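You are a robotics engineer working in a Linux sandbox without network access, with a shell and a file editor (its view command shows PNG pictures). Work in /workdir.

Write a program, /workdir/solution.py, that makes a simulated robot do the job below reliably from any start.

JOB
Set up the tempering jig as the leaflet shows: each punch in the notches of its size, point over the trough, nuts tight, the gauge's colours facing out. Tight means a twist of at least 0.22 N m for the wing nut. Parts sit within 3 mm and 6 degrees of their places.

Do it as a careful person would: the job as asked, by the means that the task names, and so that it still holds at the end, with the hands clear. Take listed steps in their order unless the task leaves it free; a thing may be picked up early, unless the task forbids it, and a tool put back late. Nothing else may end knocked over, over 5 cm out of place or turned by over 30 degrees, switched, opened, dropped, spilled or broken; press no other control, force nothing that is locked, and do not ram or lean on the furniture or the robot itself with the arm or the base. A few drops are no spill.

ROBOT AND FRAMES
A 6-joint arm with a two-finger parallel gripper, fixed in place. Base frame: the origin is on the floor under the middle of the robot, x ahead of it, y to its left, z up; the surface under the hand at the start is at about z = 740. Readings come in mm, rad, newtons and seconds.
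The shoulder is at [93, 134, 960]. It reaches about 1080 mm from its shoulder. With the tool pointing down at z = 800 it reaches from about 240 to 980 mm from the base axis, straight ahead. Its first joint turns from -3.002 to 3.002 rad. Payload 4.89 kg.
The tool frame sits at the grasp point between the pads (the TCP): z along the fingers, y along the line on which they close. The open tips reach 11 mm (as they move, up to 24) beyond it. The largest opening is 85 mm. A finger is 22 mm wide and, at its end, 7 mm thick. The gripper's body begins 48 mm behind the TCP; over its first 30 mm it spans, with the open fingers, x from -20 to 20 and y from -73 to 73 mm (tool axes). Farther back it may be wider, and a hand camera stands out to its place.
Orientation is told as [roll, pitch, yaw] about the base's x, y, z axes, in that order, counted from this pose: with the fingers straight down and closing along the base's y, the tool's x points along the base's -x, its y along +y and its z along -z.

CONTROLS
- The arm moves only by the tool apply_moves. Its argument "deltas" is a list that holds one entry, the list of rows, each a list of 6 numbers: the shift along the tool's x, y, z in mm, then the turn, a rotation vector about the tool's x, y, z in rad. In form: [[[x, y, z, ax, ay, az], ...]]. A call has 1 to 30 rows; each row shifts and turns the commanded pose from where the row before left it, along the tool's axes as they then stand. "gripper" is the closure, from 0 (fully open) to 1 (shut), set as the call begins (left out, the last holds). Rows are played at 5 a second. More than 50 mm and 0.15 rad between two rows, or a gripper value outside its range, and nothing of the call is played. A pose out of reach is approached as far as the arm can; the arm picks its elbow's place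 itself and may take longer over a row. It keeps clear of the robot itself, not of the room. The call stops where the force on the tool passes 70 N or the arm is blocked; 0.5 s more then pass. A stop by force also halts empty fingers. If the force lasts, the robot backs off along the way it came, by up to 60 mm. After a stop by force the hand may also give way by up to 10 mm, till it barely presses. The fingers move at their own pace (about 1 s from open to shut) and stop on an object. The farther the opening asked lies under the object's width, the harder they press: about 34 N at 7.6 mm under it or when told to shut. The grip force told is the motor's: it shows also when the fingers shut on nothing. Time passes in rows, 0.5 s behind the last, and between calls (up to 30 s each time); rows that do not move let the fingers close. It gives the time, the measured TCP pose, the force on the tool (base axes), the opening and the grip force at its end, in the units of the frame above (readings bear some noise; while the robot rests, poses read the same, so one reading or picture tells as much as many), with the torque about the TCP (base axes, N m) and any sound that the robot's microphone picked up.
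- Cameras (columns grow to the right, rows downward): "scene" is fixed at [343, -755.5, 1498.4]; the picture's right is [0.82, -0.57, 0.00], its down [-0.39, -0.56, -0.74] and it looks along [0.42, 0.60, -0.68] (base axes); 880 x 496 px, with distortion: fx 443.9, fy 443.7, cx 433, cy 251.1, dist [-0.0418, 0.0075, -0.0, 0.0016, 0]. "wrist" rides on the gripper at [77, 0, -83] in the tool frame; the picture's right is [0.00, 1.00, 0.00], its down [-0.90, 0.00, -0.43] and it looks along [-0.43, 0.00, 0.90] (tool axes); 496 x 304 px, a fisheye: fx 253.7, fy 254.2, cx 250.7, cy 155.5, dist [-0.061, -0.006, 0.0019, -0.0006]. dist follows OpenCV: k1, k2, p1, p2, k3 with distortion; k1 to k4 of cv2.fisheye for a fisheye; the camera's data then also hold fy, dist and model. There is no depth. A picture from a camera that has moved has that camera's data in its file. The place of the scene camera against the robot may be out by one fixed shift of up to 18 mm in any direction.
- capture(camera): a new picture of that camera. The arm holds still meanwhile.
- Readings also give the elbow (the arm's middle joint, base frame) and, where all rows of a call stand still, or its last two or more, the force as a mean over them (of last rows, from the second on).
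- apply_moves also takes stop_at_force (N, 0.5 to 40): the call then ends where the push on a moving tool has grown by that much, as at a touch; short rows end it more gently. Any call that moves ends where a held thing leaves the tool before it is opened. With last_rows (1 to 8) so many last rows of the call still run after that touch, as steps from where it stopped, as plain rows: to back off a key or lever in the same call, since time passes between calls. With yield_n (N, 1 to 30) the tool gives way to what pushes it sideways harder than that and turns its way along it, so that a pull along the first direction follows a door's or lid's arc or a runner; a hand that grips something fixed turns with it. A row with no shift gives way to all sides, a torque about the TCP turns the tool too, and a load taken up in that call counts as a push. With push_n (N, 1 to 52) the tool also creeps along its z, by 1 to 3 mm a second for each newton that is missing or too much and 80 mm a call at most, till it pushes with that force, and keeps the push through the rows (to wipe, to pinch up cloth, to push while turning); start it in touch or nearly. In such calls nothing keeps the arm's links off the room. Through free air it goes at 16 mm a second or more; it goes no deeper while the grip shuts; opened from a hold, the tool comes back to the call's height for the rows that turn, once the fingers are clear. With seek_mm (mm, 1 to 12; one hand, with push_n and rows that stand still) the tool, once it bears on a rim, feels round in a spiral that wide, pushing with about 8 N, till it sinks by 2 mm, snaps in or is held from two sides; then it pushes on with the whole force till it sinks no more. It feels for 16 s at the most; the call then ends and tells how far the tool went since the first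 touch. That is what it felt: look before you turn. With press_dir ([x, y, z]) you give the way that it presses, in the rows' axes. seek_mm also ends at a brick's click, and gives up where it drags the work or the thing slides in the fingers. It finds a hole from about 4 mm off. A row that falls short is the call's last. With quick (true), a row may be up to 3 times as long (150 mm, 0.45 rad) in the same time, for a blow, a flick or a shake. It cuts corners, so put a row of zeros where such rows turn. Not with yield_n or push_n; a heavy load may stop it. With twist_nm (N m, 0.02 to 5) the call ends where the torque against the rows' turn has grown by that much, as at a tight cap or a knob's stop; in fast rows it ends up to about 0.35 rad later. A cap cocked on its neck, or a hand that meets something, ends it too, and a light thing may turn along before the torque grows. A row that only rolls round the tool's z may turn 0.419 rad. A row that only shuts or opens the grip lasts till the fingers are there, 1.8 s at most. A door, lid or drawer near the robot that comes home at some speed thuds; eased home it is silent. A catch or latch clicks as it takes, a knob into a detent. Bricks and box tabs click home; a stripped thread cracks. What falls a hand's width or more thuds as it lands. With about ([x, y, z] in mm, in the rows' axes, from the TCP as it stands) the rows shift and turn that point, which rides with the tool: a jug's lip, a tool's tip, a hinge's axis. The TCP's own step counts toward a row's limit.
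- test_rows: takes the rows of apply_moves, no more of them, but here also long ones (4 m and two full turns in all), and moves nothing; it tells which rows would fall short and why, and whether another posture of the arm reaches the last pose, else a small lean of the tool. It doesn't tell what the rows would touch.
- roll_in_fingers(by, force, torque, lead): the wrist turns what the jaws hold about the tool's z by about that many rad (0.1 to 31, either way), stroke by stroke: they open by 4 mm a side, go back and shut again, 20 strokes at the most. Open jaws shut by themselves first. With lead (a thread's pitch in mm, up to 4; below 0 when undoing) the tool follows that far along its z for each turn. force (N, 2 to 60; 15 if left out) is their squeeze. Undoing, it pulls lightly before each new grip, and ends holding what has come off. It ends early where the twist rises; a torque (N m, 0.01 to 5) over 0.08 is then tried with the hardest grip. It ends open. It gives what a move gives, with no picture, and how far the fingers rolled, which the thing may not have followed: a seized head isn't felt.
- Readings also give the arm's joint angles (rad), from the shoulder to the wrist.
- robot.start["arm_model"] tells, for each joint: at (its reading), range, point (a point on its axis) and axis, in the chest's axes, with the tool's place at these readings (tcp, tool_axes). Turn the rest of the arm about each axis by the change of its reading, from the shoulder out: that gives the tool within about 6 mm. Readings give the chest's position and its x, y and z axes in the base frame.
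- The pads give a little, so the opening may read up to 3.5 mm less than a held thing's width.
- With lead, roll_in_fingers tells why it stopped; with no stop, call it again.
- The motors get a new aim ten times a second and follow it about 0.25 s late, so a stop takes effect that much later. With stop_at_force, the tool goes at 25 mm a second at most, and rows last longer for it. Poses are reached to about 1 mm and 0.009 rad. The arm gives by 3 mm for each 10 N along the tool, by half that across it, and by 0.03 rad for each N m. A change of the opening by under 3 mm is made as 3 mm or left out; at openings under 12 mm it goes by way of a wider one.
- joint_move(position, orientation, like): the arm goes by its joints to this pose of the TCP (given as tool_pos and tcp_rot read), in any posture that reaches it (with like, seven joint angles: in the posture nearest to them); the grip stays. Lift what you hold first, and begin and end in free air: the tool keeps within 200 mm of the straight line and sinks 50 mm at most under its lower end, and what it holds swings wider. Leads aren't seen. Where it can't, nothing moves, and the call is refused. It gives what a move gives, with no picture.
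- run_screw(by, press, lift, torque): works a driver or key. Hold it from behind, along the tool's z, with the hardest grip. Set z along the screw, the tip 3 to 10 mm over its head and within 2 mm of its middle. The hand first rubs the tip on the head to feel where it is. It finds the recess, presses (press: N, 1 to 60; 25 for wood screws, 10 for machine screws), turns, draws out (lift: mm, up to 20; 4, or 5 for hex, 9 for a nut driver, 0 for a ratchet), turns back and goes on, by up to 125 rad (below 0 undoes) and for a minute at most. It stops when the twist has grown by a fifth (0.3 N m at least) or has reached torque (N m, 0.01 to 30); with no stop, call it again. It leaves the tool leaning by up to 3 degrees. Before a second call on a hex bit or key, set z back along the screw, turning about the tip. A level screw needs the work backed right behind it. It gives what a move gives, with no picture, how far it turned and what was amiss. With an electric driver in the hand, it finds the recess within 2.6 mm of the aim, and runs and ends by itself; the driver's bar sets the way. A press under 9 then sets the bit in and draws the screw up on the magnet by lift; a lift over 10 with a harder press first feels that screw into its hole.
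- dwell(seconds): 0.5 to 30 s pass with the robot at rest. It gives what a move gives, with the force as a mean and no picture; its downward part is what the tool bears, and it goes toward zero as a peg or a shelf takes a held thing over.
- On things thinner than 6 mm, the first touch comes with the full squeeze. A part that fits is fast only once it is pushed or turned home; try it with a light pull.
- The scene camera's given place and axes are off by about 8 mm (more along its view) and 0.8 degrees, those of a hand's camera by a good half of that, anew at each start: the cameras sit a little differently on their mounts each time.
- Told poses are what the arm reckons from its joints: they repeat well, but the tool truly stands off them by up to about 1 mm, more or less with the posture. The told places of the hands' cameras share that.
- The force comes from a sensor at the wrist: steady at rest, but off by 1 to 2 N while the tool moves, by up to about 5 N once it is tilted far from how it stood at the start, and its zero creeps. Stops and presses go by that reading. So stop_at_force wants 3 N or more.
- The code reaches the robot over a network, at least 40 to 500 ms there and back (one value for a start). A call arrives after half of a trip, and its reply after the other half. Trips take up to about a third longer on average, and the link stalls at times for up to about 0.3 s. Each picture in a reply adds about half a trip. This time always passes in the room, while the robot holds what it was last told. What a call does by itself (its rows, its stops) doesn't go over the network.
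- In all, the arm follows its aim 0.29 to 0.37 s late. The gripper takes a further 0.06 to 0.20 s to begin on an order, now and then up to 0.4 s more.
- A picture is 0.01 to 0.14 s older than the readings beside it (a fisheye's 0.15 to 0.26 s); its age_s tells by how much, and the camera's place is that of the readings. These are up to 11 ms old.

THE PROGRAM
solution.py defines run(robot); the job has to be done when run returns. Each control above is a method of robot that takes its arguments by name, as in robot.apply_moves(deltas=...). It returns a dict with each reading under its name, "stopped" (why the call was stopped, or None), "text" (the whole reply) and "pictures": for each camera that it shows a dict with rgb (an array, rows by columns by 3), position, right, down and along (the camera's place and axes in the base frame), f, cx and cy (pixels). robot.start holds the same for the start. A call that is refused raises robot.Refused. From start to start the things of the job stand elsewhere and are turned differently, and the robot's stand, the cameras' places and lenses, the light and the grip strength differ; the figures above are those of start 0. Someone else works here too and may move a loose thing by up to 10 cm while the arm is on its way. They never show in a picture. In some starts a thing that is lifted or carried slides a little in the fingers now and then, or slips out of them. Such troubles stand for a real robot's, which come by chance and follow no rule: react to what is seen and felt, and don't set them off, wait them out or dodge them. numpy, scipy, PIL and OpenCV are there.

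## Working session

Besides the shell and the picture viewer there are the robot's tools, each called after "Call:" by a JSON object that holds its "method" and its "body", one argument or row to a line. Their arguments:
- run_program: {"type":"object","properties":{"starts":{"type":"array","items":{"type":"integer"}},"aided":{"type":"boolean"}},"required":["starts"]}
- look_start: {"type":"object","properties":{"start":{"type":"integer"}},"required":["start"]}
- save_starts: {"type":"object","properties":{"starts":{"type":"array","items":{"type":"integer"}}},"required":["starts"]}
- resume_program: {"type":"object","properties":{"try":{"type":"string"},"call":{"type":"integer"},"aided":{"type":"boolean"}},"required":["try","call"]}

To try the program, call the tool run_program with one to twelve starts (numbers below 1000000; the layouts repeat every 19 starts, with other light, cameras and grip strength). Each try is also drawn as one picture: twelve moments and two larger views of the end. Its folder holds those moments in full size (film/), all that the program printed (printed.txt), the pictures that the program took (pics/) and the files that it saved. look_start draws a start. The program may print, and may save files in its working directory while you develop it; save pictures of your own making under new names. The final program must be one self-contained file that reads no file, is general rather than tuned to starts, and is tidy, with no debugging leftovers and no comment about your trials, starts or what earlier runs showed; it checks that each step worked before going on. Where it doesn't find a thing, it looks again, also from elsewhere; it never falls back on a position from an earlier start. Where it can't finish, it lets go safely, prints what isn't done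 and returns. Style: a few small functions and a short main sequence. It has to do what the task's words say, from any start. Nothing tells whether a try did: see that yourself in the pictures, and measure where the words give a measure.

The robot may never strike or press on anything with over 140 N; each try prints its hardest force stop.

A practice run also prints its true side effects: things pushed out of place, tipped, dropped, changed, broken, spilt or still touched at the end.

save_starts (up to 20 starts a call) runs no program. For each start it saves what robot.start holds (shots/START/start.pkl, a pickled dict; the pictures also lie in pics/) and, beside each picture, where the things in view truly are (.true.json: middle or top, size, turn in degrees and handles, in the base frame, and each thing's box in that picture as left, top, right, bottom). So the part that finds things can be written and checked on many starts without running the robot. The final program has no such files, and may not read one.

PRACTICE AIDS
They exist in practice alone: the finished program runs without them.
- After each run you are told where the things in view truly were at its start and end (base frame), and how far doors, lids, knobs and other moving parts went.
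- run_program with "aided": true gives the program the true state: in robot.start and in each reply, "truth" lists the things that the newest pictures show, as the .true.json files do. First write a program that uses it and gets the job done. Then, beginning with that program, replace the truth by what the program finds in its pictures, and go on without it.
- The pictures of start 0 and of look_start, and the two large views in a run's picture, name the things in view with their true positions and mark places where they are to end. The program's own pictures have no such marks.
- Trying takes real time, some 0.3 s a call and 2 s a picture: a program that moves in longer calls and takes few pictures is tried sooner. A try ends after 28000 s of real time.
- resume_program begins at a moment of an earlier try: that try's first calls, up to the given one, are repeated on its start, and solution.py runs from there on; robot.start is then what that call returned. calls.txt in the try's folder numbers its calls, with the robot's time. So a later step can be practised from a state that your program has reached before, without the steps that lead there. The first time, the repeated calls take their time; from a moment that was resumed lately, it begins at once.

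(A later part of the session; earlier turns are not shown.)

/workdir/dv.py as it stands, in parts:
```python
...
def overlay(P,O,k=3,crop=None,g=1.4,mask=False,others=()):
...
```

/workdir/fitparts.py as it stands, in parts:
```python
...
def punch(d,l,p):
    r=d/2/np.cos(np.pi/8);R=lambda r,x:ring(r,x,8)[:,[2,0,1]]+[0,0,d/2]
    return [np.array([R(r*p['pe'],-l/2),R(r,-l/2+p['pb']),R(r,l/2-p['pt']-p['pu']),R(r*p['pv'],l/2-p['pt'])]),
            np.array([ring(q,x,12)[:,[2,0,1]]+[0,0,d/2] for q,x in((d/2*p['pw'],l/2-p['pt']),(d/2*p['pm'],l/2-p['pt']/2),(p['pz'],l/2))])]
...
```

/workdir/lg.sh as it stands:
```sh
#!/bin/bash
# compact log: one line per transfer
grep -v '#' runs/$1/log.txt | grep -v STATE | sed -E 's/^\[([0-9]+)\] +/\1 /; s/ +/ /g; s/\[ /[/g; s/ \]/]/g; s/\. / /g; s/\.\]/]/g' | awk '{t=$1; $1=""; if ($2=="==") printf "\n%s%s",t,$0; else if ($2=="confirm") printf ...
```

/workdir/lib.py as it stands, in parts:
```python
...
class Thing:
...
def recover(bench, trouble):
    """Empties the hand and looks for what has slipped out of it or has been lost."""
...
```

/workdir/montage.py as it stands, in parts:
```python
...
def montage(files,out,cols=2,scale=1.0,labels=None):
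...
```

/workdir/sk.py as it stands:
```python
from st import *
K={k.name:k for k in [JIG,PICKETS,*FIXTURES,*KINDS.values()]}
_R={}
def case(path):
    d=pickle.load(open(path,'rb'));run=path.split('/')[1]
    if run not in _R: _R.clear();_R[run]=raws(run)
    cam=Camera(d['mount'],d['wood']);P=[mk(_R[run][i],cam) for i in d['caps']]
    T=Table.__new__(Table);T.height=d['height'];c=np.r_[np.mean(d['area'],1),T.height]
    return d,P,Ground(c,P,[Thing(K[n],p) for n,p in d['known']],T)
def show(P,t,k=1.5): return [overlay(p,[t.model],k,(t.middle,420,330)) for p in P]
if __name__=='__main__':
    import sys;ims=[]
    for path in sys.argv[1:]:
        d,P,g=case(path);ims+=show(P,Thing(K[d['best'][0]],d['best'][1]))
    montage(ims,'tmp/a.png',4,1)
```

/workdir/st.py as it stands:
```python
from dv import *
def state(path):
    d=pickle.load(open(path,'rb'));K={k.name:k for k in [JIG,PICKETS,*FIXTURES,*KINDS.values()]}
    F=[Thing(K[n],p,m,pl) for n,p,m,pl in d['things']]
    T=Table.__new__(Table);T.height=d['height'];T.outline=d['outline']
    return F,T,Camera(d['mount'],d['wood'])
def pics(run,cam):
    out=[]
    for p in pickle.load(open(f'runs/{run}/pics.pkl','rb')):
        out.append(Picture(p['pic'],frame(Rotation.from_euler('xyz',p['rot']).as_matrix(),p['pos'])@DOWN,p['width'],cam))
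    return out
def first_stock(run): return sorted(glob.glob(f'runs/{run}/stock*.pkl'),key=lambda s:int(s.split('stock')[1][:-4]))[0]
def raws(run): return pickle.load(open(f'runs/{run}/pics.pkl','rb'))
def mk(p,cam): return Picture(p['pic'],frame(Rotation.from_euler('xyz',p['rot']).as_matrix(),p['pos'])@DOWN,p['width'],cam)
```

Call:
{"method": "run_program", "body": {
  "starts": [21,22,25,39],
  "aided": true
}}

```text
start 21: the program ran to its end; ended at 4157 s after 1635 calls; force stops 0; side effects: none; picture: runs/023_start21/film.png
truly, at the start (base frame, mm): tempering jig base middle [595.0, -5.0, 784.0], turned -90.0 degrees; firebrick strip middle [510.0, 199.0, 748.0], turned -3.0 degrees; copper comb middle [681.0, 271.0, 749.0], turned 3.0 degrees; steel comb middle [616.0, 337.0, 757.0], turned 5.0 degrees; quench trough middle [740.0, 37.0, 748.0], turned -90.0 degrees; small hardened punch middle [642.0, -282.0, 748.0], turned -81.0 degrees; medium hardened punch middle [854.0, -327.0, 749.0], turned -10.0 degrees; large hardened punch middle [286.0, -72.0, 751.0], turned 170.0 degrees; large hardened punch middle [559.0, -262.0, 751.0], turned -91.0 degrees; medium hardened punch middle [712.0, -258.0, 749.0], turned -105.0 degrees; small hardened punch middle [463.0, -57.0, 748.0], turned 95.0 degrees; clamp bar middle [682.0, 405.0, 751.0], turned -173.0 degrees; spacer sleeve middle [625.0, -377.0, 762.0], turned -134.0 degrees; brass collar middle [463.0, -161.0, 744.0], turned 123.0 degrees; spacer sleeve middle [458.0, -502.0, 762.0], turned -16.0 degrees; brass collar middle [521.0, -392.0, 744.0], turned 166.0 degrees
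truly, at the end (base frame, mm): tempering jig base middle [595.0, -5.0, 784.0], turned -90.0 degrees; firebrick strip middle [652.0, -5.0, 758.0], turned 90.0 degrees; copper comb middle [653.0, -5.0, 775.0], turned -90.0 degrees; steel comb middle [608.0, -5.0, 767.0], turned 90.0 degrees; quench trough middle [552.0, -4.0, 758.0], turned -90.0 degrees; small hardened punch middle [622.0, 90.0, 785.0], turned 180.0 degrees; medium hardened punch middle [619.0, 52.0, 783.0], turned 180.0 degrees; large hardened punch middle [617.0, -24.0, 782.0], turned 180.0 degrees; large hardened punch middle [616.0, 14.0, 782.0], turned 180.0 degrees; medium hardened punch middle [620.0, -63.0, 783.0], turned -180.0 degrees; small hardened punch middle [621.0, -100.0, 785.0], turned -179.0 degrees; clamp bar middle [625.0, -5.0, 804.0], turned -90.0 degrees; spacer sleeve middle [625.0, -140.0, 772.0], turned -135.0 degrees; brass collar middle [625.0, -140.0, 806.0], turned 12.0 degrees; spacer sleeve middle [625.0, 130.0, 772.0], turned -24.0 degrees; brass collar middle [625.0, 130.0, 806.0], turned 130.0 degrees
Stopped: dev: too many surveys. Not done: thermometer

start 22: the program ran to its end; ended at 1648 s after 535 calls; force stops 0; side effects: none; picture: runs/023_start22/film.png
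truly, at the start (base frame, mm): tempering jig base middle [695.0, -105.0, 784.0], turned -90.0 degrees; firebrick strip middle [618.0, 100.0, 748.0], turned 175.0 degrees; copper comb middle [803.0, 151.0, 749.0], turned 1.0 degrees; steel comb middle [682.0, 193.0, 757.0], turned 2.0 degrees; quench trough middle [842.0, -62.0, 748.0], turned -92.0 degrees; small hardened punch middle [787.0, -304.0, 748.0], turned -168.0 degrees; medium hardened punch middle [511.0, -353.0, 749.0], turned 90.0 degrees; large hardened punch middle [486.0, -165.0, 751.0], turned 138.0 degrees; large hardened punch middle [463.0, -253.0, 751.0], turned -172.0 degrees; medium hardened punch middle [973.0, -522.0, 749.0], turned 30.0 degrees; small hardened punch middle [678.0, -400.0, 748.0], turned -94.0 degrees; clamp bar middle [775.0, 254.0, 751.0], turned -10.0 degrees; spacer sleeve middle [536.0, -607.0, 762.0], turned 106.0 degrees; brass collar middle [642.0, -492.0, 744.0], turned 105.0 degrees; spacer sleeve middle [776.0, -429.0, 762.0], turned 117.0 degrees; brass collar middle [814.0, -357.0, 744.0], turned -136.0 degrees
truly, at the end (base frame, mm): tempering jig base middle [697.0, -105.0, 784.0], turned -89.0 degrees; firebrick strip middle [754.0, -104.0, 758.0], turned -89.0 degrees; copper comb middle [754.0, -104.0, 775.0], turned -89.0 degrees; steel comb middle [710.0, -105.0, 767.0], turned -89.0 degrees; quench trough middle [655.0, -106.0, 758.0], turned 91.0 degrees; small hardened punch middle [788.0, -307.0, 748.0], turned -165.0 degrees; medium hardened punch middle [511.0, -353.0, 749.0], turned 90.0 degrees; large hardened punch middle [486.0, -165.0, 751.0], turned 138.0 degrees; large hardened punch middle [463.0, -253.0, 751.0], turned -172.0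 degrees; medium hardened punch middle [973.0, -522.0, 749.0], turned 30.0 degrees; small hardened punch middle [742.0, -262.0, 748.0], turned -179.0 degrees; clamp bar middle [775.0, 254.0, 751.0], turned -10.0 degrees; spacer sleeve middle [536.0, -607.0, 762.0], turned 106.0 degrees; brass collar middle [642.0, -492.0, 744.0], turned 105.0 degrees; spacer sleeve middle [776.0, -429.0, 762.0], turned 117.0 degrees; brass collar middle [814.0, -357.0, 744.0], turned -136.0 degrees
Stopped: the small punch could not be reached. Not done: small punch, small punch, medium punch, medium punch, large punch, large punch, sleeve, sleeve, bar, collar, collar, nut, nut, cover, gauge, thermometer

start 25: the program ran to its end; ended at 1855 s after 814 calls; force stops 0; side effects: none; picture: runs/023_start25/film.png
truly, at the start (base frame, mm): tempering jig base middle [695.0, -5.0, 784.0], turned -90.0 degrees; firebrick strip middle [679.0, 172.0, 748.0], turned 1.0 degrees; copper comb middle [830.0, 489.0, 749.0], turned -6.0 degrees; steel comb middle [706.0, 262.0, 757.0], turned 175.0 degrees; quench trough middle [840.0, 5.0, 748.0], turned -90.0 degrees; small hardened punch middle [797.0, -260.0, 748.0], turned -87.0 degrees; medium hardened punch middle [548.0, 36.0, 749.0], turned -95.0 degrees; large hardened punch middle [722.0, -253.0, 751.0], turned -92.0 degrees; large hardened punch middle [388.0, -376.0, 751.0], turned -178.0 degrees; medium hardened punch middle [907.0, -282.0, 749.0], turned -173.0 degrees; small hardened punch middle [648.0, -268.0, 748.0], turned 60.0 degrees; clamp bar middle [773.0, 351.0, 751.0], turned 0.0 degrees; spacer sleeve middle [786.0, -505.0, 762.0], turned 98.0 degrees; brass collar middle [510.0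, -123.0, 744.0], turned -20.0 degrees; spacer sleeve middle [401.0, -217.0, 762.0], turned 136.0 degrees; brass collar middle [527.0, -427.0, 744.0], turned -124.0 degrees
truly, at the end (base frame, mm): tempering jig base middle [695.0, -5.0, 784.0], turned -90.0 degrees; firebrick strip middle [752.0, -5.0, 758.0], turned 90.0 degrees; copper comb middle [752.0, -5.0, 775.0], turned 90.0 degrees; steel comb middle [708.0, -5.0, 767.0], turned 90.0 degrees; quench trough middle [652.0, -5.0, 758.0], turned 90.0 degrees; small hardened punch middle [722.0, 90.0, 785.0], turned 180.0 degrees; medium hardened punch middle [720.0, -62.0, 783.0], turned -180.0 degrees; large hardened punch middle [716.0, 15.0, 782.0], turned -180.0 degrees; large hardened punch middle [717.0, -24.0, 782.0], turned 180.0 degrees; medium hardened punch middle [719.0, 52.0, 783.0], turned -180.0 degrees; small hardened punch middle [720.0, -100.0, 785.0], turned -180.0 degrees; clamp bar middle [698.0, 63.0, 802.0], turned -70.0 degrees; spacer sleeve middle [725.0, 129.0, 772.0], turned -172.0 degrees; brass collar middle [510.0, -123.0, 744.0], turned -20.0 degrees; spacer sleeve middle [725.0, -140.0, 772.0], turned 89.0 degrees; brass collar middle [527.0, -427.0, 744.0], turned -124.0 degrees
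Stopped: the bar could not be reached. Not done: bar, collar, collar, nut, nut, cover, gauge, thermometer

start 39: the program ran to its end; ended at 1794 s after 779 calls; force stops 0; side effects: none; picture: runs/023_start39/film.png
truly, at the start (base frame, mm): tempering jig base middle [695.0, -105.0, 784.0], turned -90.0 degrees; firebrick strip middle [758.0, 107.0, 748.0], turned -12.0 degrees; copper comb middle [729.0, 189.0, 749.0], turned -2.0 degrees; steel comb middle [558.0, 88.0, 757.0], turned 84.0 degrees; quench trough middle [846.0, -71.0, 748.0], turned -93.0 degrees; small hardened punch middle [839.0, -312.0, 748.0], turned -94.0 degrees; medium hardened punch middle [710.0, -307.0, 749.0], turned -12.0 degrees; large hardened punch middle [705.0, -372.0, 751.0], turned 4.0 degrees; large hardened punch middle [523.0, -118.0, 751.0], turned -95.0 degrees; medium hardened punch middle [921.0, -436.0, 749.0], turned 42.0 degrees; small hardened punch middle [497.0, -267.0, 748.0], turned 125.0 degrees; clamp bar middle [719.0, 235.0, 751.0], turned -1.0 degrees; spacer sleeve middle [598.0, -434.0, 762.0], turned -174.0 degrees; brass collar middle [836.0, -410.0, 744.0], turned -17.0 degrees; spacer sleeve middle [570.0, -534.0, 762.0], turned -122.0 degrees; brass collar middle [426.0, -298.0, 744.0], turned -79.0 degrees
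truly, at the end (base frame, mm): tempering jig base middle [695.0, -105.0, 784.0], turned -90.0 degrees; firebrick strip middle [752.0, -105.0, 758.0], turned 90.0 degrees; copper comb middle [752.0, -105.0, 775.0], turned -90.0 degrees; steel comb middle [708.0, -104.0, 767.0], turned 90.0 degrees; quench trough middle [653.0, -105.0, 758.0], turned 90.0 degrees; small hardened punch middle [722.0, -9.0, 785.0], turned -180.0 degrees; medium hardened punch middle [719.0, -161.0, 783.0], turned -180.0 degrees; large hardened punch middle [717.0, -86.0, 782.0], turned 180.0 degrees; large hardened punch middle [717.0, -123.0, 782.0], turned 179.0 degrees; medium hardened punch middle [719.0, -48.0, 783.0], turned -180.0 degrees; small hardened punch middle [722.0, -199.0, 785.0], turned 179.0 degrees; clamp bar middle [719.0, 235.0, 751.0], turned -1.0 degrees; spacer sleeve middle [725.0, -239.0, 772.0], turned -42.0 degrees; brass collar middle [836.0, -410.0, 744.0], turned -17.0 degrees; spacer sleeve middle [639.0, -127.0, 762.0], turned -180.0 degrees; brass collar middle [426.0, -298.0, 744.0], turned -79.0 degrees
Stopped: the sleeve could not be reached. Not done: sleeve, bar, collar, collar, nut, nut, cover, gauge, thermometer
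```

```bash
cd /workdir && cat > lg3.sh <<'E'
#!/bin/bash
# very compact: drops, finds, troubles
for r in "$@"; do echo "#### $r"; ./lg.sh $r | tail -n +${FROM:-2} | sed -E "s/np.float64//g; s/\| !! advance Trouble\('dev drop'\)[^|]*\| recover[^|]*//; s/\|c [0-9.]+ \|c [0-9.]+ //; s/\| load [^|S]*\|/|/g; s/\| sits True[^|]*/|OK/; s/\|low[^|]*//g; s/\| butt[^|]*//; s/, \[[0-9., -]+\]\)/)/; s/\] \[[0-9. -]+\] ?(\||$)/]\1/g; s/\| find \[[^]]*punch[^]]*\] -> [a-z]+ punch\[[^|]*//g; s/\| recover [^|]*//g" | cut -c1-${W:-330} | uniq -f1; done
E
chmod +x lg3.sh; ./lg3.sh 023_start21
```

```text
#### 023_start21
379 == trough [740 35 749] (True, 54, 68, 0, 0) |c 0.78 | !! confirm Lost('the trough was lost') 0.19 | fallen trough[750, -23, 749]:0.55 [0 0 1]
425 == trough [750 -23 749] (True, 54, 68, 0, 0) |w54.0 | DROP mid trough [38 4 125] | fallen trough[633, 3, 775]:0.58 [0.12 -0.03 0.99]
484 == trough [633 3 775] (True, 54, 68, 1, 6) |w54.0 | !! lower Trouble('a move was cut short') 0.53 | fallen trough[570, -3, 769]:0.69 [0.04 -0.18 0.98]
529 == trough [570 -3 769] (True, 54, 68, 10, 2) |w54.0 |OK
560 == brick [511 199 749] (True, 20, 34, 0, 0) |w20.2 | DROP jig brick [-29 94 117] | fallen brick[546, 103, 776]:0.75 [0 0.01 1]
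610 == brick [546 103 776] (True, 20, 34, 0, 0) |w20.2 |OK
658 == steel comb [616 337 759] (True, 11, 25, 0, 0) |w10.8 | DROP tilt steel comb [-255 339 29] | fallen steel comb[340, 318, 759]:0.60 [-0 0 1]
708 == steel comb [340 318 759] (True, 11, 25, 0, 0) |w10.8 |OK
766 == copper comb [681 271 751] (True, 20, 34, 0, 0) |w20.2 | DROP jig copper comb [62 61 131] | fallen copper comb[662, 63, 794]:0.57 [-0.08 0.93 0.36]
838 == copper comb [662 63 794] (True, 14.3, 28, 38, 30) |w14.8 |OK
903 == small punch [463 -58 749] (True, 16, 30, 0, 11) |w15.8 | DROP jig small punch [-96 -61 62] | fallen small punch[460, -77, 749]:0.50 [0 0 1]
941 == small punch [460 -77 749] (True, 16, 30, 0, 11) |w15.8 |OK
975 == small punch [642 -282 749] (True, 16, 30, 0, 11) |w15.8 | DROP mid small punch [6 -95 107] | fallen small punch[580, -69, 778]:0.65 [-0.37 0.17 0.91]
1013 == small punch [580 -69 778] (True, 16, 24, 13, 32) |w15.8 |OK
1048 == medium punch [712 -258 751] (True, 19, 33, 0, 0) |w18.7 | DROP mid medium punch [63 -143 110] | fallen medium punch[679, -238, 751]:0.56 [0 0 1]
1092 == medium punch [679 -238 751] (True, 19, 33, 0, 0) |w18.7 |OK
1153 == medium punch [854 -327 751] (False, 19, 33, 0, 0) |w18.7 | fallen medium punch[299, -461, 751]:0.52 [0 -0 1]
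1193 == medium punch [299 -461 751] (True, 19, 33, 0, 0) |w18.7 | DROP jig medium punch [15 44 86] | fallen medium punch[611, 39, 795]:0.62 [0 0.02 1]
1241 == medium punch [611 39 795] (True, 19, 33, 1, 0) |w19.1 |OK
1276 == large punch [287 -72 752] (True, 22, 36, 20, 19) |w22.0 | DROP mid large punch [-264 -61 46] | fallen large punch[331, -66, 752]:0.51 [0 0 1]
1314 == large punch [331 -66 752] (True, 22, 36, 10, 9) |w22.0 |OK
1353 == large punch [559 -262 752] (True, 22, 36, 0, 0) |w22.0 | DROP jig large punch [9 19 81] | fallen large punch[604, 13, 783]:0.58 [0 0.05 1]
1418 == large punch [604 13 783] (True, 22, 30, 46, 45) |w23.0 | load [8.8 0 -94.5] 1.56 SLID |OK
1483 == sleeve [458 -503 763] (True, 18, 32, 0, 0) |w17.3 | DROP tilt sleeve [-145 -538 31] | fallen sleeve[451, -560, 750]:0.42 [-0 1 0]
1523 == sleeve [625 -378 763] (True, 18, 32, 0, 0) |w17.6 | !! lower Trouble('a move was cut short') 0.67 | fallen sleeve[624, -302, 763]:0.60 [0 -0 1]
1552 == sleeve [624 -302 763] (True, 18, 32, 0, 0) |w18.0 |OK
1591 == sleeve [451 -560 750] (True, 18, 32, 44, 44) |w16.6 | DROP tilt sleeve [-157 -585 33] | fallen sleeve[448, -575, 749]:0.46 [0.03 1 0.01]
1636 == sleeve [448 -575 749] (True, 18, 32, 45, 44) |w16.9 | load [1.7 -1.1 100] 1.11 | !! lower Trouble('the sleeve did not go in') 0.5 | fallen sleeve[621, 261, 763]:0.57 [0.01 -0.01 1]
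1785 == sleeve [621 261 763] (True, 18, 32, 0, 0) |w17.6 |OK
1835 == bar [682 405 752] (True, 10.6, 25, 0, 0) |w11.9 | DROP jig bar [33 15 145] | fallen bar[627, 9, 842]:0.56 [0 -0.01 1]
1885 == bar [627 9 842] (True, 10.6, 25, 0, 0) |w11.9 |OK
1918 == collar [463 -161 746] (True, 23, 37, 0, 0) |w22.7 | DROP mid collar [-112 -153 60] | fallen collar[483, -158, 746]:0.72 [0 -0 1]
1952 == collar [483 -158 746] (True, 23, 37, 0, 0) |w22.3 |OK
1986 == collar [520 -392 746] (True, 23, 37, 0, 0) |w21.2 | DROP jig collar [21 89 112] | fallen collar[616, 84, 807]:0.61 [0.02 -0.03 1]
2026 == collar [616 84 807] (True, 23, 37, 1, 0) |w22.7 |OK
2055 == nut [400 -247 750] (False, (39.5), 53, 19, 41) |w40.0 | fallen nut[399, -221, 752]:0.56/0/0 [0 -0 1]
2089 == nut [399 -221 752] (True, 16.5, 30, 0, 0) |w16.9 | DROP jig nut [-24 -154 106] | fallen nut[586, -179, 749]:0.66/89/-16 [-0.28 0.96 0.01]
2122 == nut [387 -345 750] (False, (39.5), 53, 29, 31) |w40.0 | fallen nut[378, -340, 752]:0.60/0/0 [0.01 0 1]
2154 == nut [378 -340 752] (True, 16.5, 30, 0, 0) |w16.9 | screwed |OK
2358 == nut [586 -179 749] (False, (39.2), 53, 0, 61) |w39.2 | fallen nut[569, -291, 752]:0.61/0/-0 [-0 -0 1]
2405 == nut [569 -291 752] (True, 16.5, 30, 0, 0) |w16.9 | DROP mid nut [-27 -226 54] | fallen nut[573, -255, 749]:0.65/90/17 [0.3 0.96 0]
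2445 == nut [573 -255 749] (False, (39.2), 53, 0, 62) |w39.2 | fallen nut[575, -299, 752]:0.62/0/-0 [-0 -0 1]
2490 == nut [575 -299 752] (True, 16.5, 30, 0, 0) |w16.9 | screwed |OK
2729 == cover [684 530 757] (True, 19.4, 33, 0, 0) |w20.2 | DROP jig cover [76 137 132] | fallen cover[770, 166, 767]:0.68 [-0 -0.85 0.53]
2779 == cover [770 166 767] (True, 19.4, 33, 20, 37) |c 0.76 | !! confirm Lost('the cover was lost') 0.17 | fallen cover[763, 165, 758]:0.69 [0 -0.02 1]
2817 == cover [763 165 758] (True, 19.4, 33, 1, 0) |w20.2 |OK| warming 0.74 | warming 0.0 | colours flip False
2861 == gauge [381 64 755] (True, 12, 26, 0, 0) |w11.9 | DROP tilt gauge [-235 214 27] | fallen gauge[361, 213, 755]:0.73 [-0 0 1]| warming 0.0 | warming -0.45 | colours flip True
2920 == gauge [361 213 755] (True, 12, 26, 0, 0) |w11.9 |OK
2963 == thermometer [850 -377 754] (False, 44.2, 58, 3, 1) |w43.6 | fallen thermometer[539, -325, 754]:0.57/114/0 [0.01 0.92 -0.4]
3010 == thermometer [539 -325 754] (True, 44.2, 58, 30, 36) |w43.6 | DROP jig thermometer [59 -23 136] | fallen thermometer[644, -46, 845]:0.31/7/-4 [-0.06 0.11 0.99]| find ['thermometer'] -> thermometer[933, -226, 753]:0.36/116/-1 1 | fallen thermometer[644, -43, 845]:0.34/6/-6 [-0.1 -0.05 0.99]| stock missing []
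3177 == thermometer [644 -43 845] (False, 5.5, 20, 45, 47) | !! confirm Lost('the thermometer was lost') 0.35 | fallen thermometer[643, -44, 844]:0.36/4/-3 [-0.05 0.05 1]
3230 == thermometer [643 -44 844] (False, 5.5, 20, 45, 42) | !! pick Lost('the thermometer was lost') 0.44 | fallen thermometer[643, -46, 844]:0.36/7/-2 [-0.04 0.12 0.99]
3282 == thermometer [643 -46 844] (False, 44.2, 58, 45, 62) | !! confirm Lost('the thermometer was lost') 0.47 | fallen thermometer[643, -45, 844]:0.35/4/-3 [-0.05 0.05 1]
3334 == thermometer [643 -45 844] (False, 5.5, 20, 45, 42) |c 0.42 | !! confirm Lost('the thermometer was lost') 0.22 | fallen thermometer[643, -47, 845]:0.32/7/-4 [-0.06 0.11 0.99]| find ['thermometer'] -> thermometer[931, 174, 754]:0.35/116/0 1 | fallen thermometer[639, -55, 843]:0.25/28/6 [0.1 0.45 0.89]| fallen thermometer[6
```

```bash
cd /workdir && ./lg3.sh 023_start22 | cut -c1-420; ./lg3.sh 023_start25 023_start39 | cut -c1-260
```

```text
#### 023_start22
416 == trough [843 -62 749] (True, 3, 11, 0, 0) |w2.7 | DROP jig trough [23 -15 120] | fallen trough[723, -121, 774]:0.63 [-0.13 0.01 0.99]
476 == trough [723 -121 774] (True, 54, 68, 0, 7) |w54.1 | !! lower Trouble('a move was cut short') 0.68 | fallen trough[724, -120, 773]:0.66 [-0.13 -0 0.99]
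511 == trough [724 -120 773] (True, 54, 68, 0, 7) |w54.1 |OK
554 == brick [618 100 749] (True, 20, 34, 0, 0) |w20.1 | DROP tilt brick [-236 431 26] | fallen brick[461, 314, 749]:0.86 [-0 -0 1]
605 == brick [461 314 749] (True, 20, 34, 0, 0) |w20.1 |OK
641 == steel comb [682 193 758] (True, 11, 25, 0, 0) |w10.9 | DROP mid steel comb [-30 147 78] | fallen steel comb[647, 61, 760]:0.72 [-0.06 1 -0.06]
689 == steel comb [647 61 760] (True, 14.3, 28, 60, 33) |w15.3 | load [0 0 0] 1.0 |OK
773 == copper comb [803 150 750] (True, 20, 34, 0, 0) |w20.1 | DROP jig copper comb [85 151 125] | fallen copper comb[776, 53, 777]:0.60 [0.24 0.97 0.01]
835 == copper comb [776 53 777] (True, 14.3, 28, 53, 37) |w15.0 |OK
906 == small punch [678 -400 749] (True, 16, 30, 0, 11) |w16.0 | DROP jig small punch [13 -153 116] | fallen small punch[751, -267, 749]:0.57 [0 0 1]
982 == small punch [751 -267 749] (False, 16, 78, 22, 22) | !! pick Lost('the small punch was lost') 0.78 | fallen small punch[750, -265, 749]:0.53 [0 0 1]
1081 == small punch [750 -265 749] (False, 16, 78, 22, 22) | !! pick Lost('the small punch was lost') 0.71 | fallen small punch[752, -265, 748]:0.57 [-0 0.01 1]
1171 == small punch [752 -265 748] (False, 16, 78, 10, 9) | !! pick Lost('the small punch was lost') 0.68 | fallen small punch[745, -267, 749]:0.53 [0 0 1]
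1259 == small punch [745 -267 749] (False, 16, 78, 22, 22) | !! pick Lost('the small punch was lost') 0.7 | fallen small punch[745, -266, 749]:0.54 [0 0 1]
1335 == small punch [745 -266 749] (False, 16, 78, 10, 10) | !! pick Lost('the small punch was lost') 0.6 | fallen small punch[726, -263, 749]:0.51 [-0 -0 1]
1441 == small punch [726 -263 749] (False, 16, 78, 22, 22) | !! pick Lost('the small punch was lost') 0.73 | fallen small punch[728, -265, 749]:0.53 [0 0 1]
1532 == small punch [728 -265 749] (False, 16, 78, 22, 22) | !! pick Lost('the small punch was lost') 0.71 | fallen small punch[737, -264, 749]:0.57 [0 0 1]
1627 == small punch [737 -264 749] (False, 16, 78, 22, 22) | !! pick Lost('the small punch was lost') 0.69 | fallen small punch[744, -264, 748]:0.57 [0 0.03 1]
1744 == small punch [744 -264 748] (False, 16, 78, 22, 22) | !! pick Lost('the small punch was lost') 0.68 | fallen small punch[742, -263, 748]:0.56 [0 0.04 1]
1872 == small punch [742 -263 748] None | !! advance Trouble('the small punch could not be reached') 0.51 
1919 == small punch [742 -263 748] None | !! advance Trouble('the small punch could not be reached') 0.51
#### 023_start25
364 == trough [839 5 749] (True, 3, 11, 0, 0) |w2.9 | DROP jig trough [25 -3 88] | fallen trough[718, -8, 782]:0.70 [-0 -0.17 0.99]
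417 == trough [718 -8 782] (True, 54, 68, 9, 0) |w54.5 |OK
479 == brick [678 172 749] (True, 20, 28, 0, 0) |w19.9 | DROP jig brick [34 77 131] | fallen brick[706, 87, 782]:0.75 [-0.09 0.99 -0.13]
532 == brick [706 87 782] (False, 16, 30, 7, 48) |w16.1 | load [2.5 -4.1 29.2] 1.85 SLID | fallen brick[437, 263, 749]:0.83 [0 -0 1]
573 == brick [437 263 749] (True, 20, 34, 0, 0) |w19.9 |OK
611 == steel comb [705 263 758] (True, 11, 25, 0, 0) |w10.8 | DROP tilt steel comb [-234 271 29] | fallen steel comb[458, 265, 746]:0.76 [0 1 0]
663 == steel comb [458 265 746] (True, 14.3, 28, 60, 30) |w14.9 | load [-0.5 5.8 9.7] 1.56 SLID | load [0.1 2.1 83.7] 1.2 |OK
739 == copper comb [830 490 750] (True, 20, 34, 0, 0) |w19.9 | DROP tilt copper comb [-234 258 26] | fallen copper comb[458, 267, 750]:0.69 [-0 -0 1]
799 == copper comb [458 267 750] (True, 20, 34, 0, 0) |w19.9 |OK
836 == small punch [647 -268 749] (True, 16, 30, 0, 11) |w16.1 | DROP jig small punch [8 -133 119] | fallen small punch[637, -208, 751]:0.61 [0.05 -0 1]
874 == small punch [637 -208 751] (True, 16, 30, 0, 11) |w16.1 |OK
908 == small punch [796 -259 749] (True, 16, 30, 0, 11) |w16.1 | DROP jig small punch [61 -73 108] | fallen small punch[754, -76, 801]:0.68 [0.01 0.15 0.99]
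949 == small punch [754 -76 801] (True, 16, 30, 8, 11) |w16.1 |OK
978 == medium punch [547 36 750] (True, 19, 33, 0, 0) |w18.7 | DROP jig medium punch [-64 -9 62] | fallen medium punch[666, -19, 764]:0.77 [0 0.04 1]
1087 == medium punch [666 -19 764] (False, 19, 80, 25, 19) | !! pick Lost('the medium punch was lost') 0.7 | fallen medium punch[657, -6, 764]:0.79 [0 -0.01 1]
1160 == medium punch [657 -6 764] (True, 19, 27, 38, 37) |w18.7 |OK
1204 == medium punch [907 -282 750] (True, 19, 33, 0, 0) |w18.7 | DROP jig medium punch [70 -26 94] | fallen medium punch[759, -29, 794]:0.67 [-0.33 -0.03 0.94]
1248 == medium punch [759 -29 794] (True, 19, 27, 1, 19) |w18.7 |OK
1278 == large punch [387 -376 752] (True, 22, 36, 0, 0) |w22.1 | DROP jig large punch [-63 -110 81] | fallen large punch[630, -144, 762]:0.60 [0.01 0.04 1]
1318 == large punch [630 -144 762] (True, 22, 30, 2, 0) |w22.1 |OK
1355 == large punch [721 -253 752] (True, 22, 36, 0, 0) |w22.1 | DROP jig large punch [0 -75 98] | fallen large punch[673, -80, 789]:0.62 [-0.28 -0.02 0.96]
1420 == large punch [673 -80 789] (True, 22, 36, 60, 43) |w22.1 | load [-1.9 1.1 120.3] 1.75 SLID | load [-0.2 -0.4 149] 1.77 SLID | !! lower Trouble('the large punch did not go in') 0.71 | load [-9 -4.3 171.9] 2.18 SLID | !! lower Trouble('the large punch sli
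1563 == large punch [531 217 752] (True, 22, 36, 0, 0) |w22.1 |OK
1607 == sleeve [401 -217 762] (True, 18, 32, 0, 0) |w18.0 | DROP mid sleeve [-116 -170 98] | fallen sleeve[578, -175, 762]:0.69 [0 -0 1]
1648 == sleeve [578 -175 762] (True, 18, 32, 0, 0) |w18.0 |OK
1683 == sleeve [785 -505 762] (True, 18, 32, 10, 9) |w18.0 | DROP jig sleeve [57 -150 131] | fallen sleeve[723, -177, 750]:0.68 [-0 1 0]
1728 == sleeve [723 -177 750] (True, 18, 32, 45, 44) |w16.3 |OK
1780 == bar [773 351 751] (True, 10.6, 25, 0, 0) |w12.0 | DROP jig bar [42 77 133] | fallen bar[692, 79, 802]:0.41 [-0.01 -0.94 -0.35]
1844 == bar [692 79 802] None | !! advance Trouble('the bar could not be reached') 0.29 
1844 == bar [692 79 802] None | !! advance Trouble('the bar could not be reached') 0.29
#### 023_start39
590 == trough [846 -71 749] (True, 54, 68, 10, 9) |w53.9 | DROP jig trough [-19 -2 70] | fallen trough[673, -105, 768]:0.69 [-0.01 -0.32 0.95]
631 == trough [673 -105 768] (True, 54, 68, 18, 0) |w53.9 |OK
667 == brick [758 106 749] (True, 20, 34, 0, 0) |w20.0 | DROP tilt brick [-235 431 25] | fallen brick[460, 317, 749]:0.75 [0 0 1]
713 == brick [460 317 749] (True, 20, 34, 0, 0) |w20.0 |OK
743 == steel comb [557 89 758] (True, 11, 25, 0, 0) |w10.8 | DROP tilt steel comb [-234 439 28] | fallen steel comb[460, 320, 758]:0.65 [-0 0 1]
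806 == steel comb [460 320 758] (True, 11, 25, 0, 0) |w10.8 |OK
845 == copper comb [728 189 750] (True, 20, 34, 0, 0) |w20.0 | DROP tilt copper comb [-234 433 28] | fallen copper comb[460, 320, 750]:0.65 [-0 0 1]
896 == copper comb [460 320 750] (True, 20, 34, 0, 0) |w20.0 |OK
934 == small punch [497 -267 749] (True, 16, 30, 0, 11) |w16.1 | DROP jig small punch [-57 -91 78] | fallen small punch[640, -208, 776]:0.63 [-0 0.05 1]
972 == small punch [640 -208 776] (True, 16, 30, 3, 11) |w16.1 |OK
999 == small punch [838 -312 749] (True, 16, 30, 0, 11) |w16.1 | DROP jig small punch [44 49 90] | fallen small punch[737, -54, 795]:0.60 [-0.09 0.08 0.99]
1045 == small punch [737 -54 795] (True, 16, 30, 4, 12) |w16.1 |OK
1082 == medium punch [710 -307 750] (True, 19, 33, 30, 29) |w18.7 | DROP jig medium punch [20 -124 123] | fallen medium punch[612, -239, 760]:0.57 [0 -0.01 1]
1136 == medium punch [612 -239 760] (True, 19, 33, 0, 0) |w18.7 |OK
1168 == medium punch [921 -436 750] (True, 19, 33, 11, 0) |w20.0 | DROP mid medium punch [93 -111 95] | fallen medium punch[803, -248, 770]:0.52 [0.38 0.04 0.92]
1215 == medium punch [803 -248 770] (True, 19, 33, 20, 2) |w18.7 | load [-4.2 2.1 -187.9] 1.18 | !! lower Trouble('the medium punch did not go in') 0.65 | load [-2.5 4.5 -187.9] 1.37 SLID | fallen medium punch[461, 120, 750]:0.55 [0 0 1]
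1333 == medium punch [461 120 750] (True, 19, 33, 0, 0) |w18.7 |OK
1372 == large punch [523 -117 752] (True, 22, 36, 0, 0) |w22.0 | DROP jig large punch [-63 -17 67] | fallen large punch[645, -121, 779]:0.66 [0 0.04 1]
1420 == large punch [645 -121 779] (True, 22, 36, 2, 0) |w22.4 |OK
1464 == large punch [705 -372 752] (True, 22, 36, 0, 0) |w22.0 | DROP jig large punch [16 -133 122] | fallen large punch[672, -271, 760]:0.63 [0.16 -0.03 0.99]
1508 == large punch [672 -271 760] (True, 22, 36, 1, 9) |w22.0 |OK
1551 == sleeve [599 -434 762] (True, 18, 32, 0, 0) |w18.0 | DROP mid sleeve [-49 -256 81] | fallen sleeve[646, -360, 762]:0.70 [0 -0 1]
1583 == sleeve [646 -360 762] (True, 18, 32, 0, 0) |w18.0 |OK
1628 == sleeve [570 -534 762] (True, 18, 32, 0, 0) |w16.5 | DROP jig sleeve [-20 -47 108] | fallen sleeve[638, -126, 764]:0.55 [0 1 -0.02]
1696 == sleeve [638 -126 764] None | !! advance Trouble('the sleeve could not be reached') 0.5 
1859 == sleeve [638 -126 764] None | !! advance Trouble('the sleeve could not be reached') 0.5
```

```bash
cd /workdir && ls runs/023_start21/seek* | sort -V | tail -9 | tr '\n' ' '; a=$(grep -B40 -m1 'fallen thermometer\[644, -46' runs/023_start21/log.txt | grep -o '#[0-9]* capture' | tail -1 | tr -dc 0-9); b=$(ls runs/023_start22/seek*|sort -V|tail -1); c=$(ls runs/023_start25/seek*|sort -V|tail -1); d=$(ls runs/023_start39/seek*|sort -V|tail -1); echo $a $b $c $d; python - <<E
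from sk import *
ims=[]
for p in ('runs/023_start21/seek$a.pkl','$b','$c','$d'):
    d,P,g=case(p);t=Thing(K[d['best'][0]],d['best'][1]);ims+=[overlay(p,[t.model],1.6,(t.middle,400,260)) for p in P]
montage(ims,'tmp/a.png',4,1)
E
grep -A14 -m1 '== small punch \[ 751' runs/023_start22/log.txt | cut -c1-230
```

```text
runs/023_start21/seek1464.pkl runs/023_start21/seek1490.pkl runs/023_start21/seek1531.pkl runs/023_start21/seek1541.pkl runs/023_start21/seek1559.pkl runs/023_start21/seek1570.pkl runs/023_start21/seek1584.pkl runs/023_start21/seek1626.pkl runs/023_start21/seek1634.pkl 1490 runs/023_start22/seek534.pkl runs/023_start25/seek813.pkl runs/023_start39/seek778.pkl
[982] == small punch [ 751. -267.  749.] (False, 16, 78, 22, 22, [400.0, -520.0, 749.0])
[993] #365 t991 apply {'gripper': 0.08381151264349818, 'rows': 30, 'sum': [-19.2, -25.34, 60.67, -0.23, -0.13, 3.06]} -> p[755.6, -292.3, 822.8] r[0.207, 0.34, -0.927] F[1.1, -1.1, 0.4] M[0.05, 0.08, -0.03] w78.5 g0.0  
[994] #366 t992 apply {'gripper': 0.08381151264349818, 'rows': 1, 'sum': [0.0, 0.0, 0.0, 0.0, 0.0, 0.0]} -> p[755.6, -292.3, 822.9] r[0.207, 0.34, -0.927] F[0.8, -1.4, 0.4] M[0.1, 0.06, -0.04] w78.5 g0.1  {'mean force': [0.83, -1.
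[995] #367 capture 129
[995]   confirm [ 0.2 -0.3  0.   0.  -0.  -3.3] 0.69
[995] #368 t994 apply {'rows': 1, 'sum': [0.41, 0.02, 15.33, -0.0, 0.0, 0.0]} -> p[754.7, -285.4, 809.0] r[0.216, 0.344, -0.932] F[0.0, -1.2, 0.5] M[0.07, -0.06, -0.08] w78.5 g0.0  
[997] #369 t997 apply {'stop_at_force': 6, 'rows': 11, 'sum': [-0.16, -0.04, 40.03, 0.0, -0.0, -0.0]} -> p[753.9, -270.5, 772.8] r[0.216, 0.344, -0.932] F[0.5, -1.2, 0.2] M[0.08, 0.0, -0.07] w78.5 g0.1  {'mean force': [0.51, -1.35
[997] #370 capture 130
[997]   confirm [-0.1  0.  -0.   0.   0.   0.8] 0.78
[999] #371 t1000 apply {'gripper': 1.0, 'rows': 1, 'sum': [0.0, 0.0, 0.0, 0.0, 0.0, 0.0]} -> p[755.1, -272.6, 780.7] r[0.225, 0.33, -0.929] F[2.9, -2.6, 17.0] M[-0.05, -0.05, -0.03] w0.0 g29.9  {'mean force': [3.73, -2.25, 10.43]}
[1000] #372 t1002 apply {'rows': 1, 'sum': [0.0, 0.0, 0.0, 0.0, 0.0, 0.0]} -> p[755.1, -272.6, 780.7] r[0.225, 0.33, -0.929] F[3.0, -2.7, 16.9] M[-0.03, -0.03, -0.03] w0.0 g29.5  {'mean force': [3.05, -2.61, 16.91]}
[1001] #373 t1004 apply {'gripper': 0.08381151264349818, 'rows': 1, 'sum': [0.0, 0.0, 0.0, 0.0, 0.0, 0.0]} -> p[755.1, -272.7, 780.5] r[0.223, 0.33, -0.929] F[0.0, -0.8, 0.1] M[0.06, -0.05, -0.08] w78.9 g0.0  {'mean force': [0.53,
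[1001] #374 t1006 apply {'rows': 1, 'sum': [0.0, 0.0, 0.0, 0.0, 0.0, 0.0]} -> p[755.1, -272.7, 780.5] r[0.223, 0.33, -0.929] F[0.2, -0.5, 0.1] M[0.01, -0.03, -0.08] w78.9 g0.0  {'mean force': [0.09, -0.67, 0.02]}
[1002] #375 t1008 apply {'rows': 5, 'sum': [-1.3, -1.35, -46.6, 0.02, 0.01, 0.0]} -> p[754.7, -289.5, 814.8] r[0.194, 0.351, -0.93] F[0.5, -0.8, -0.2] M[0.06, 0.03, -0.07] w78.9 g0.0  
[1002] !! pick Lost('the small punch was lost') 0.78
```

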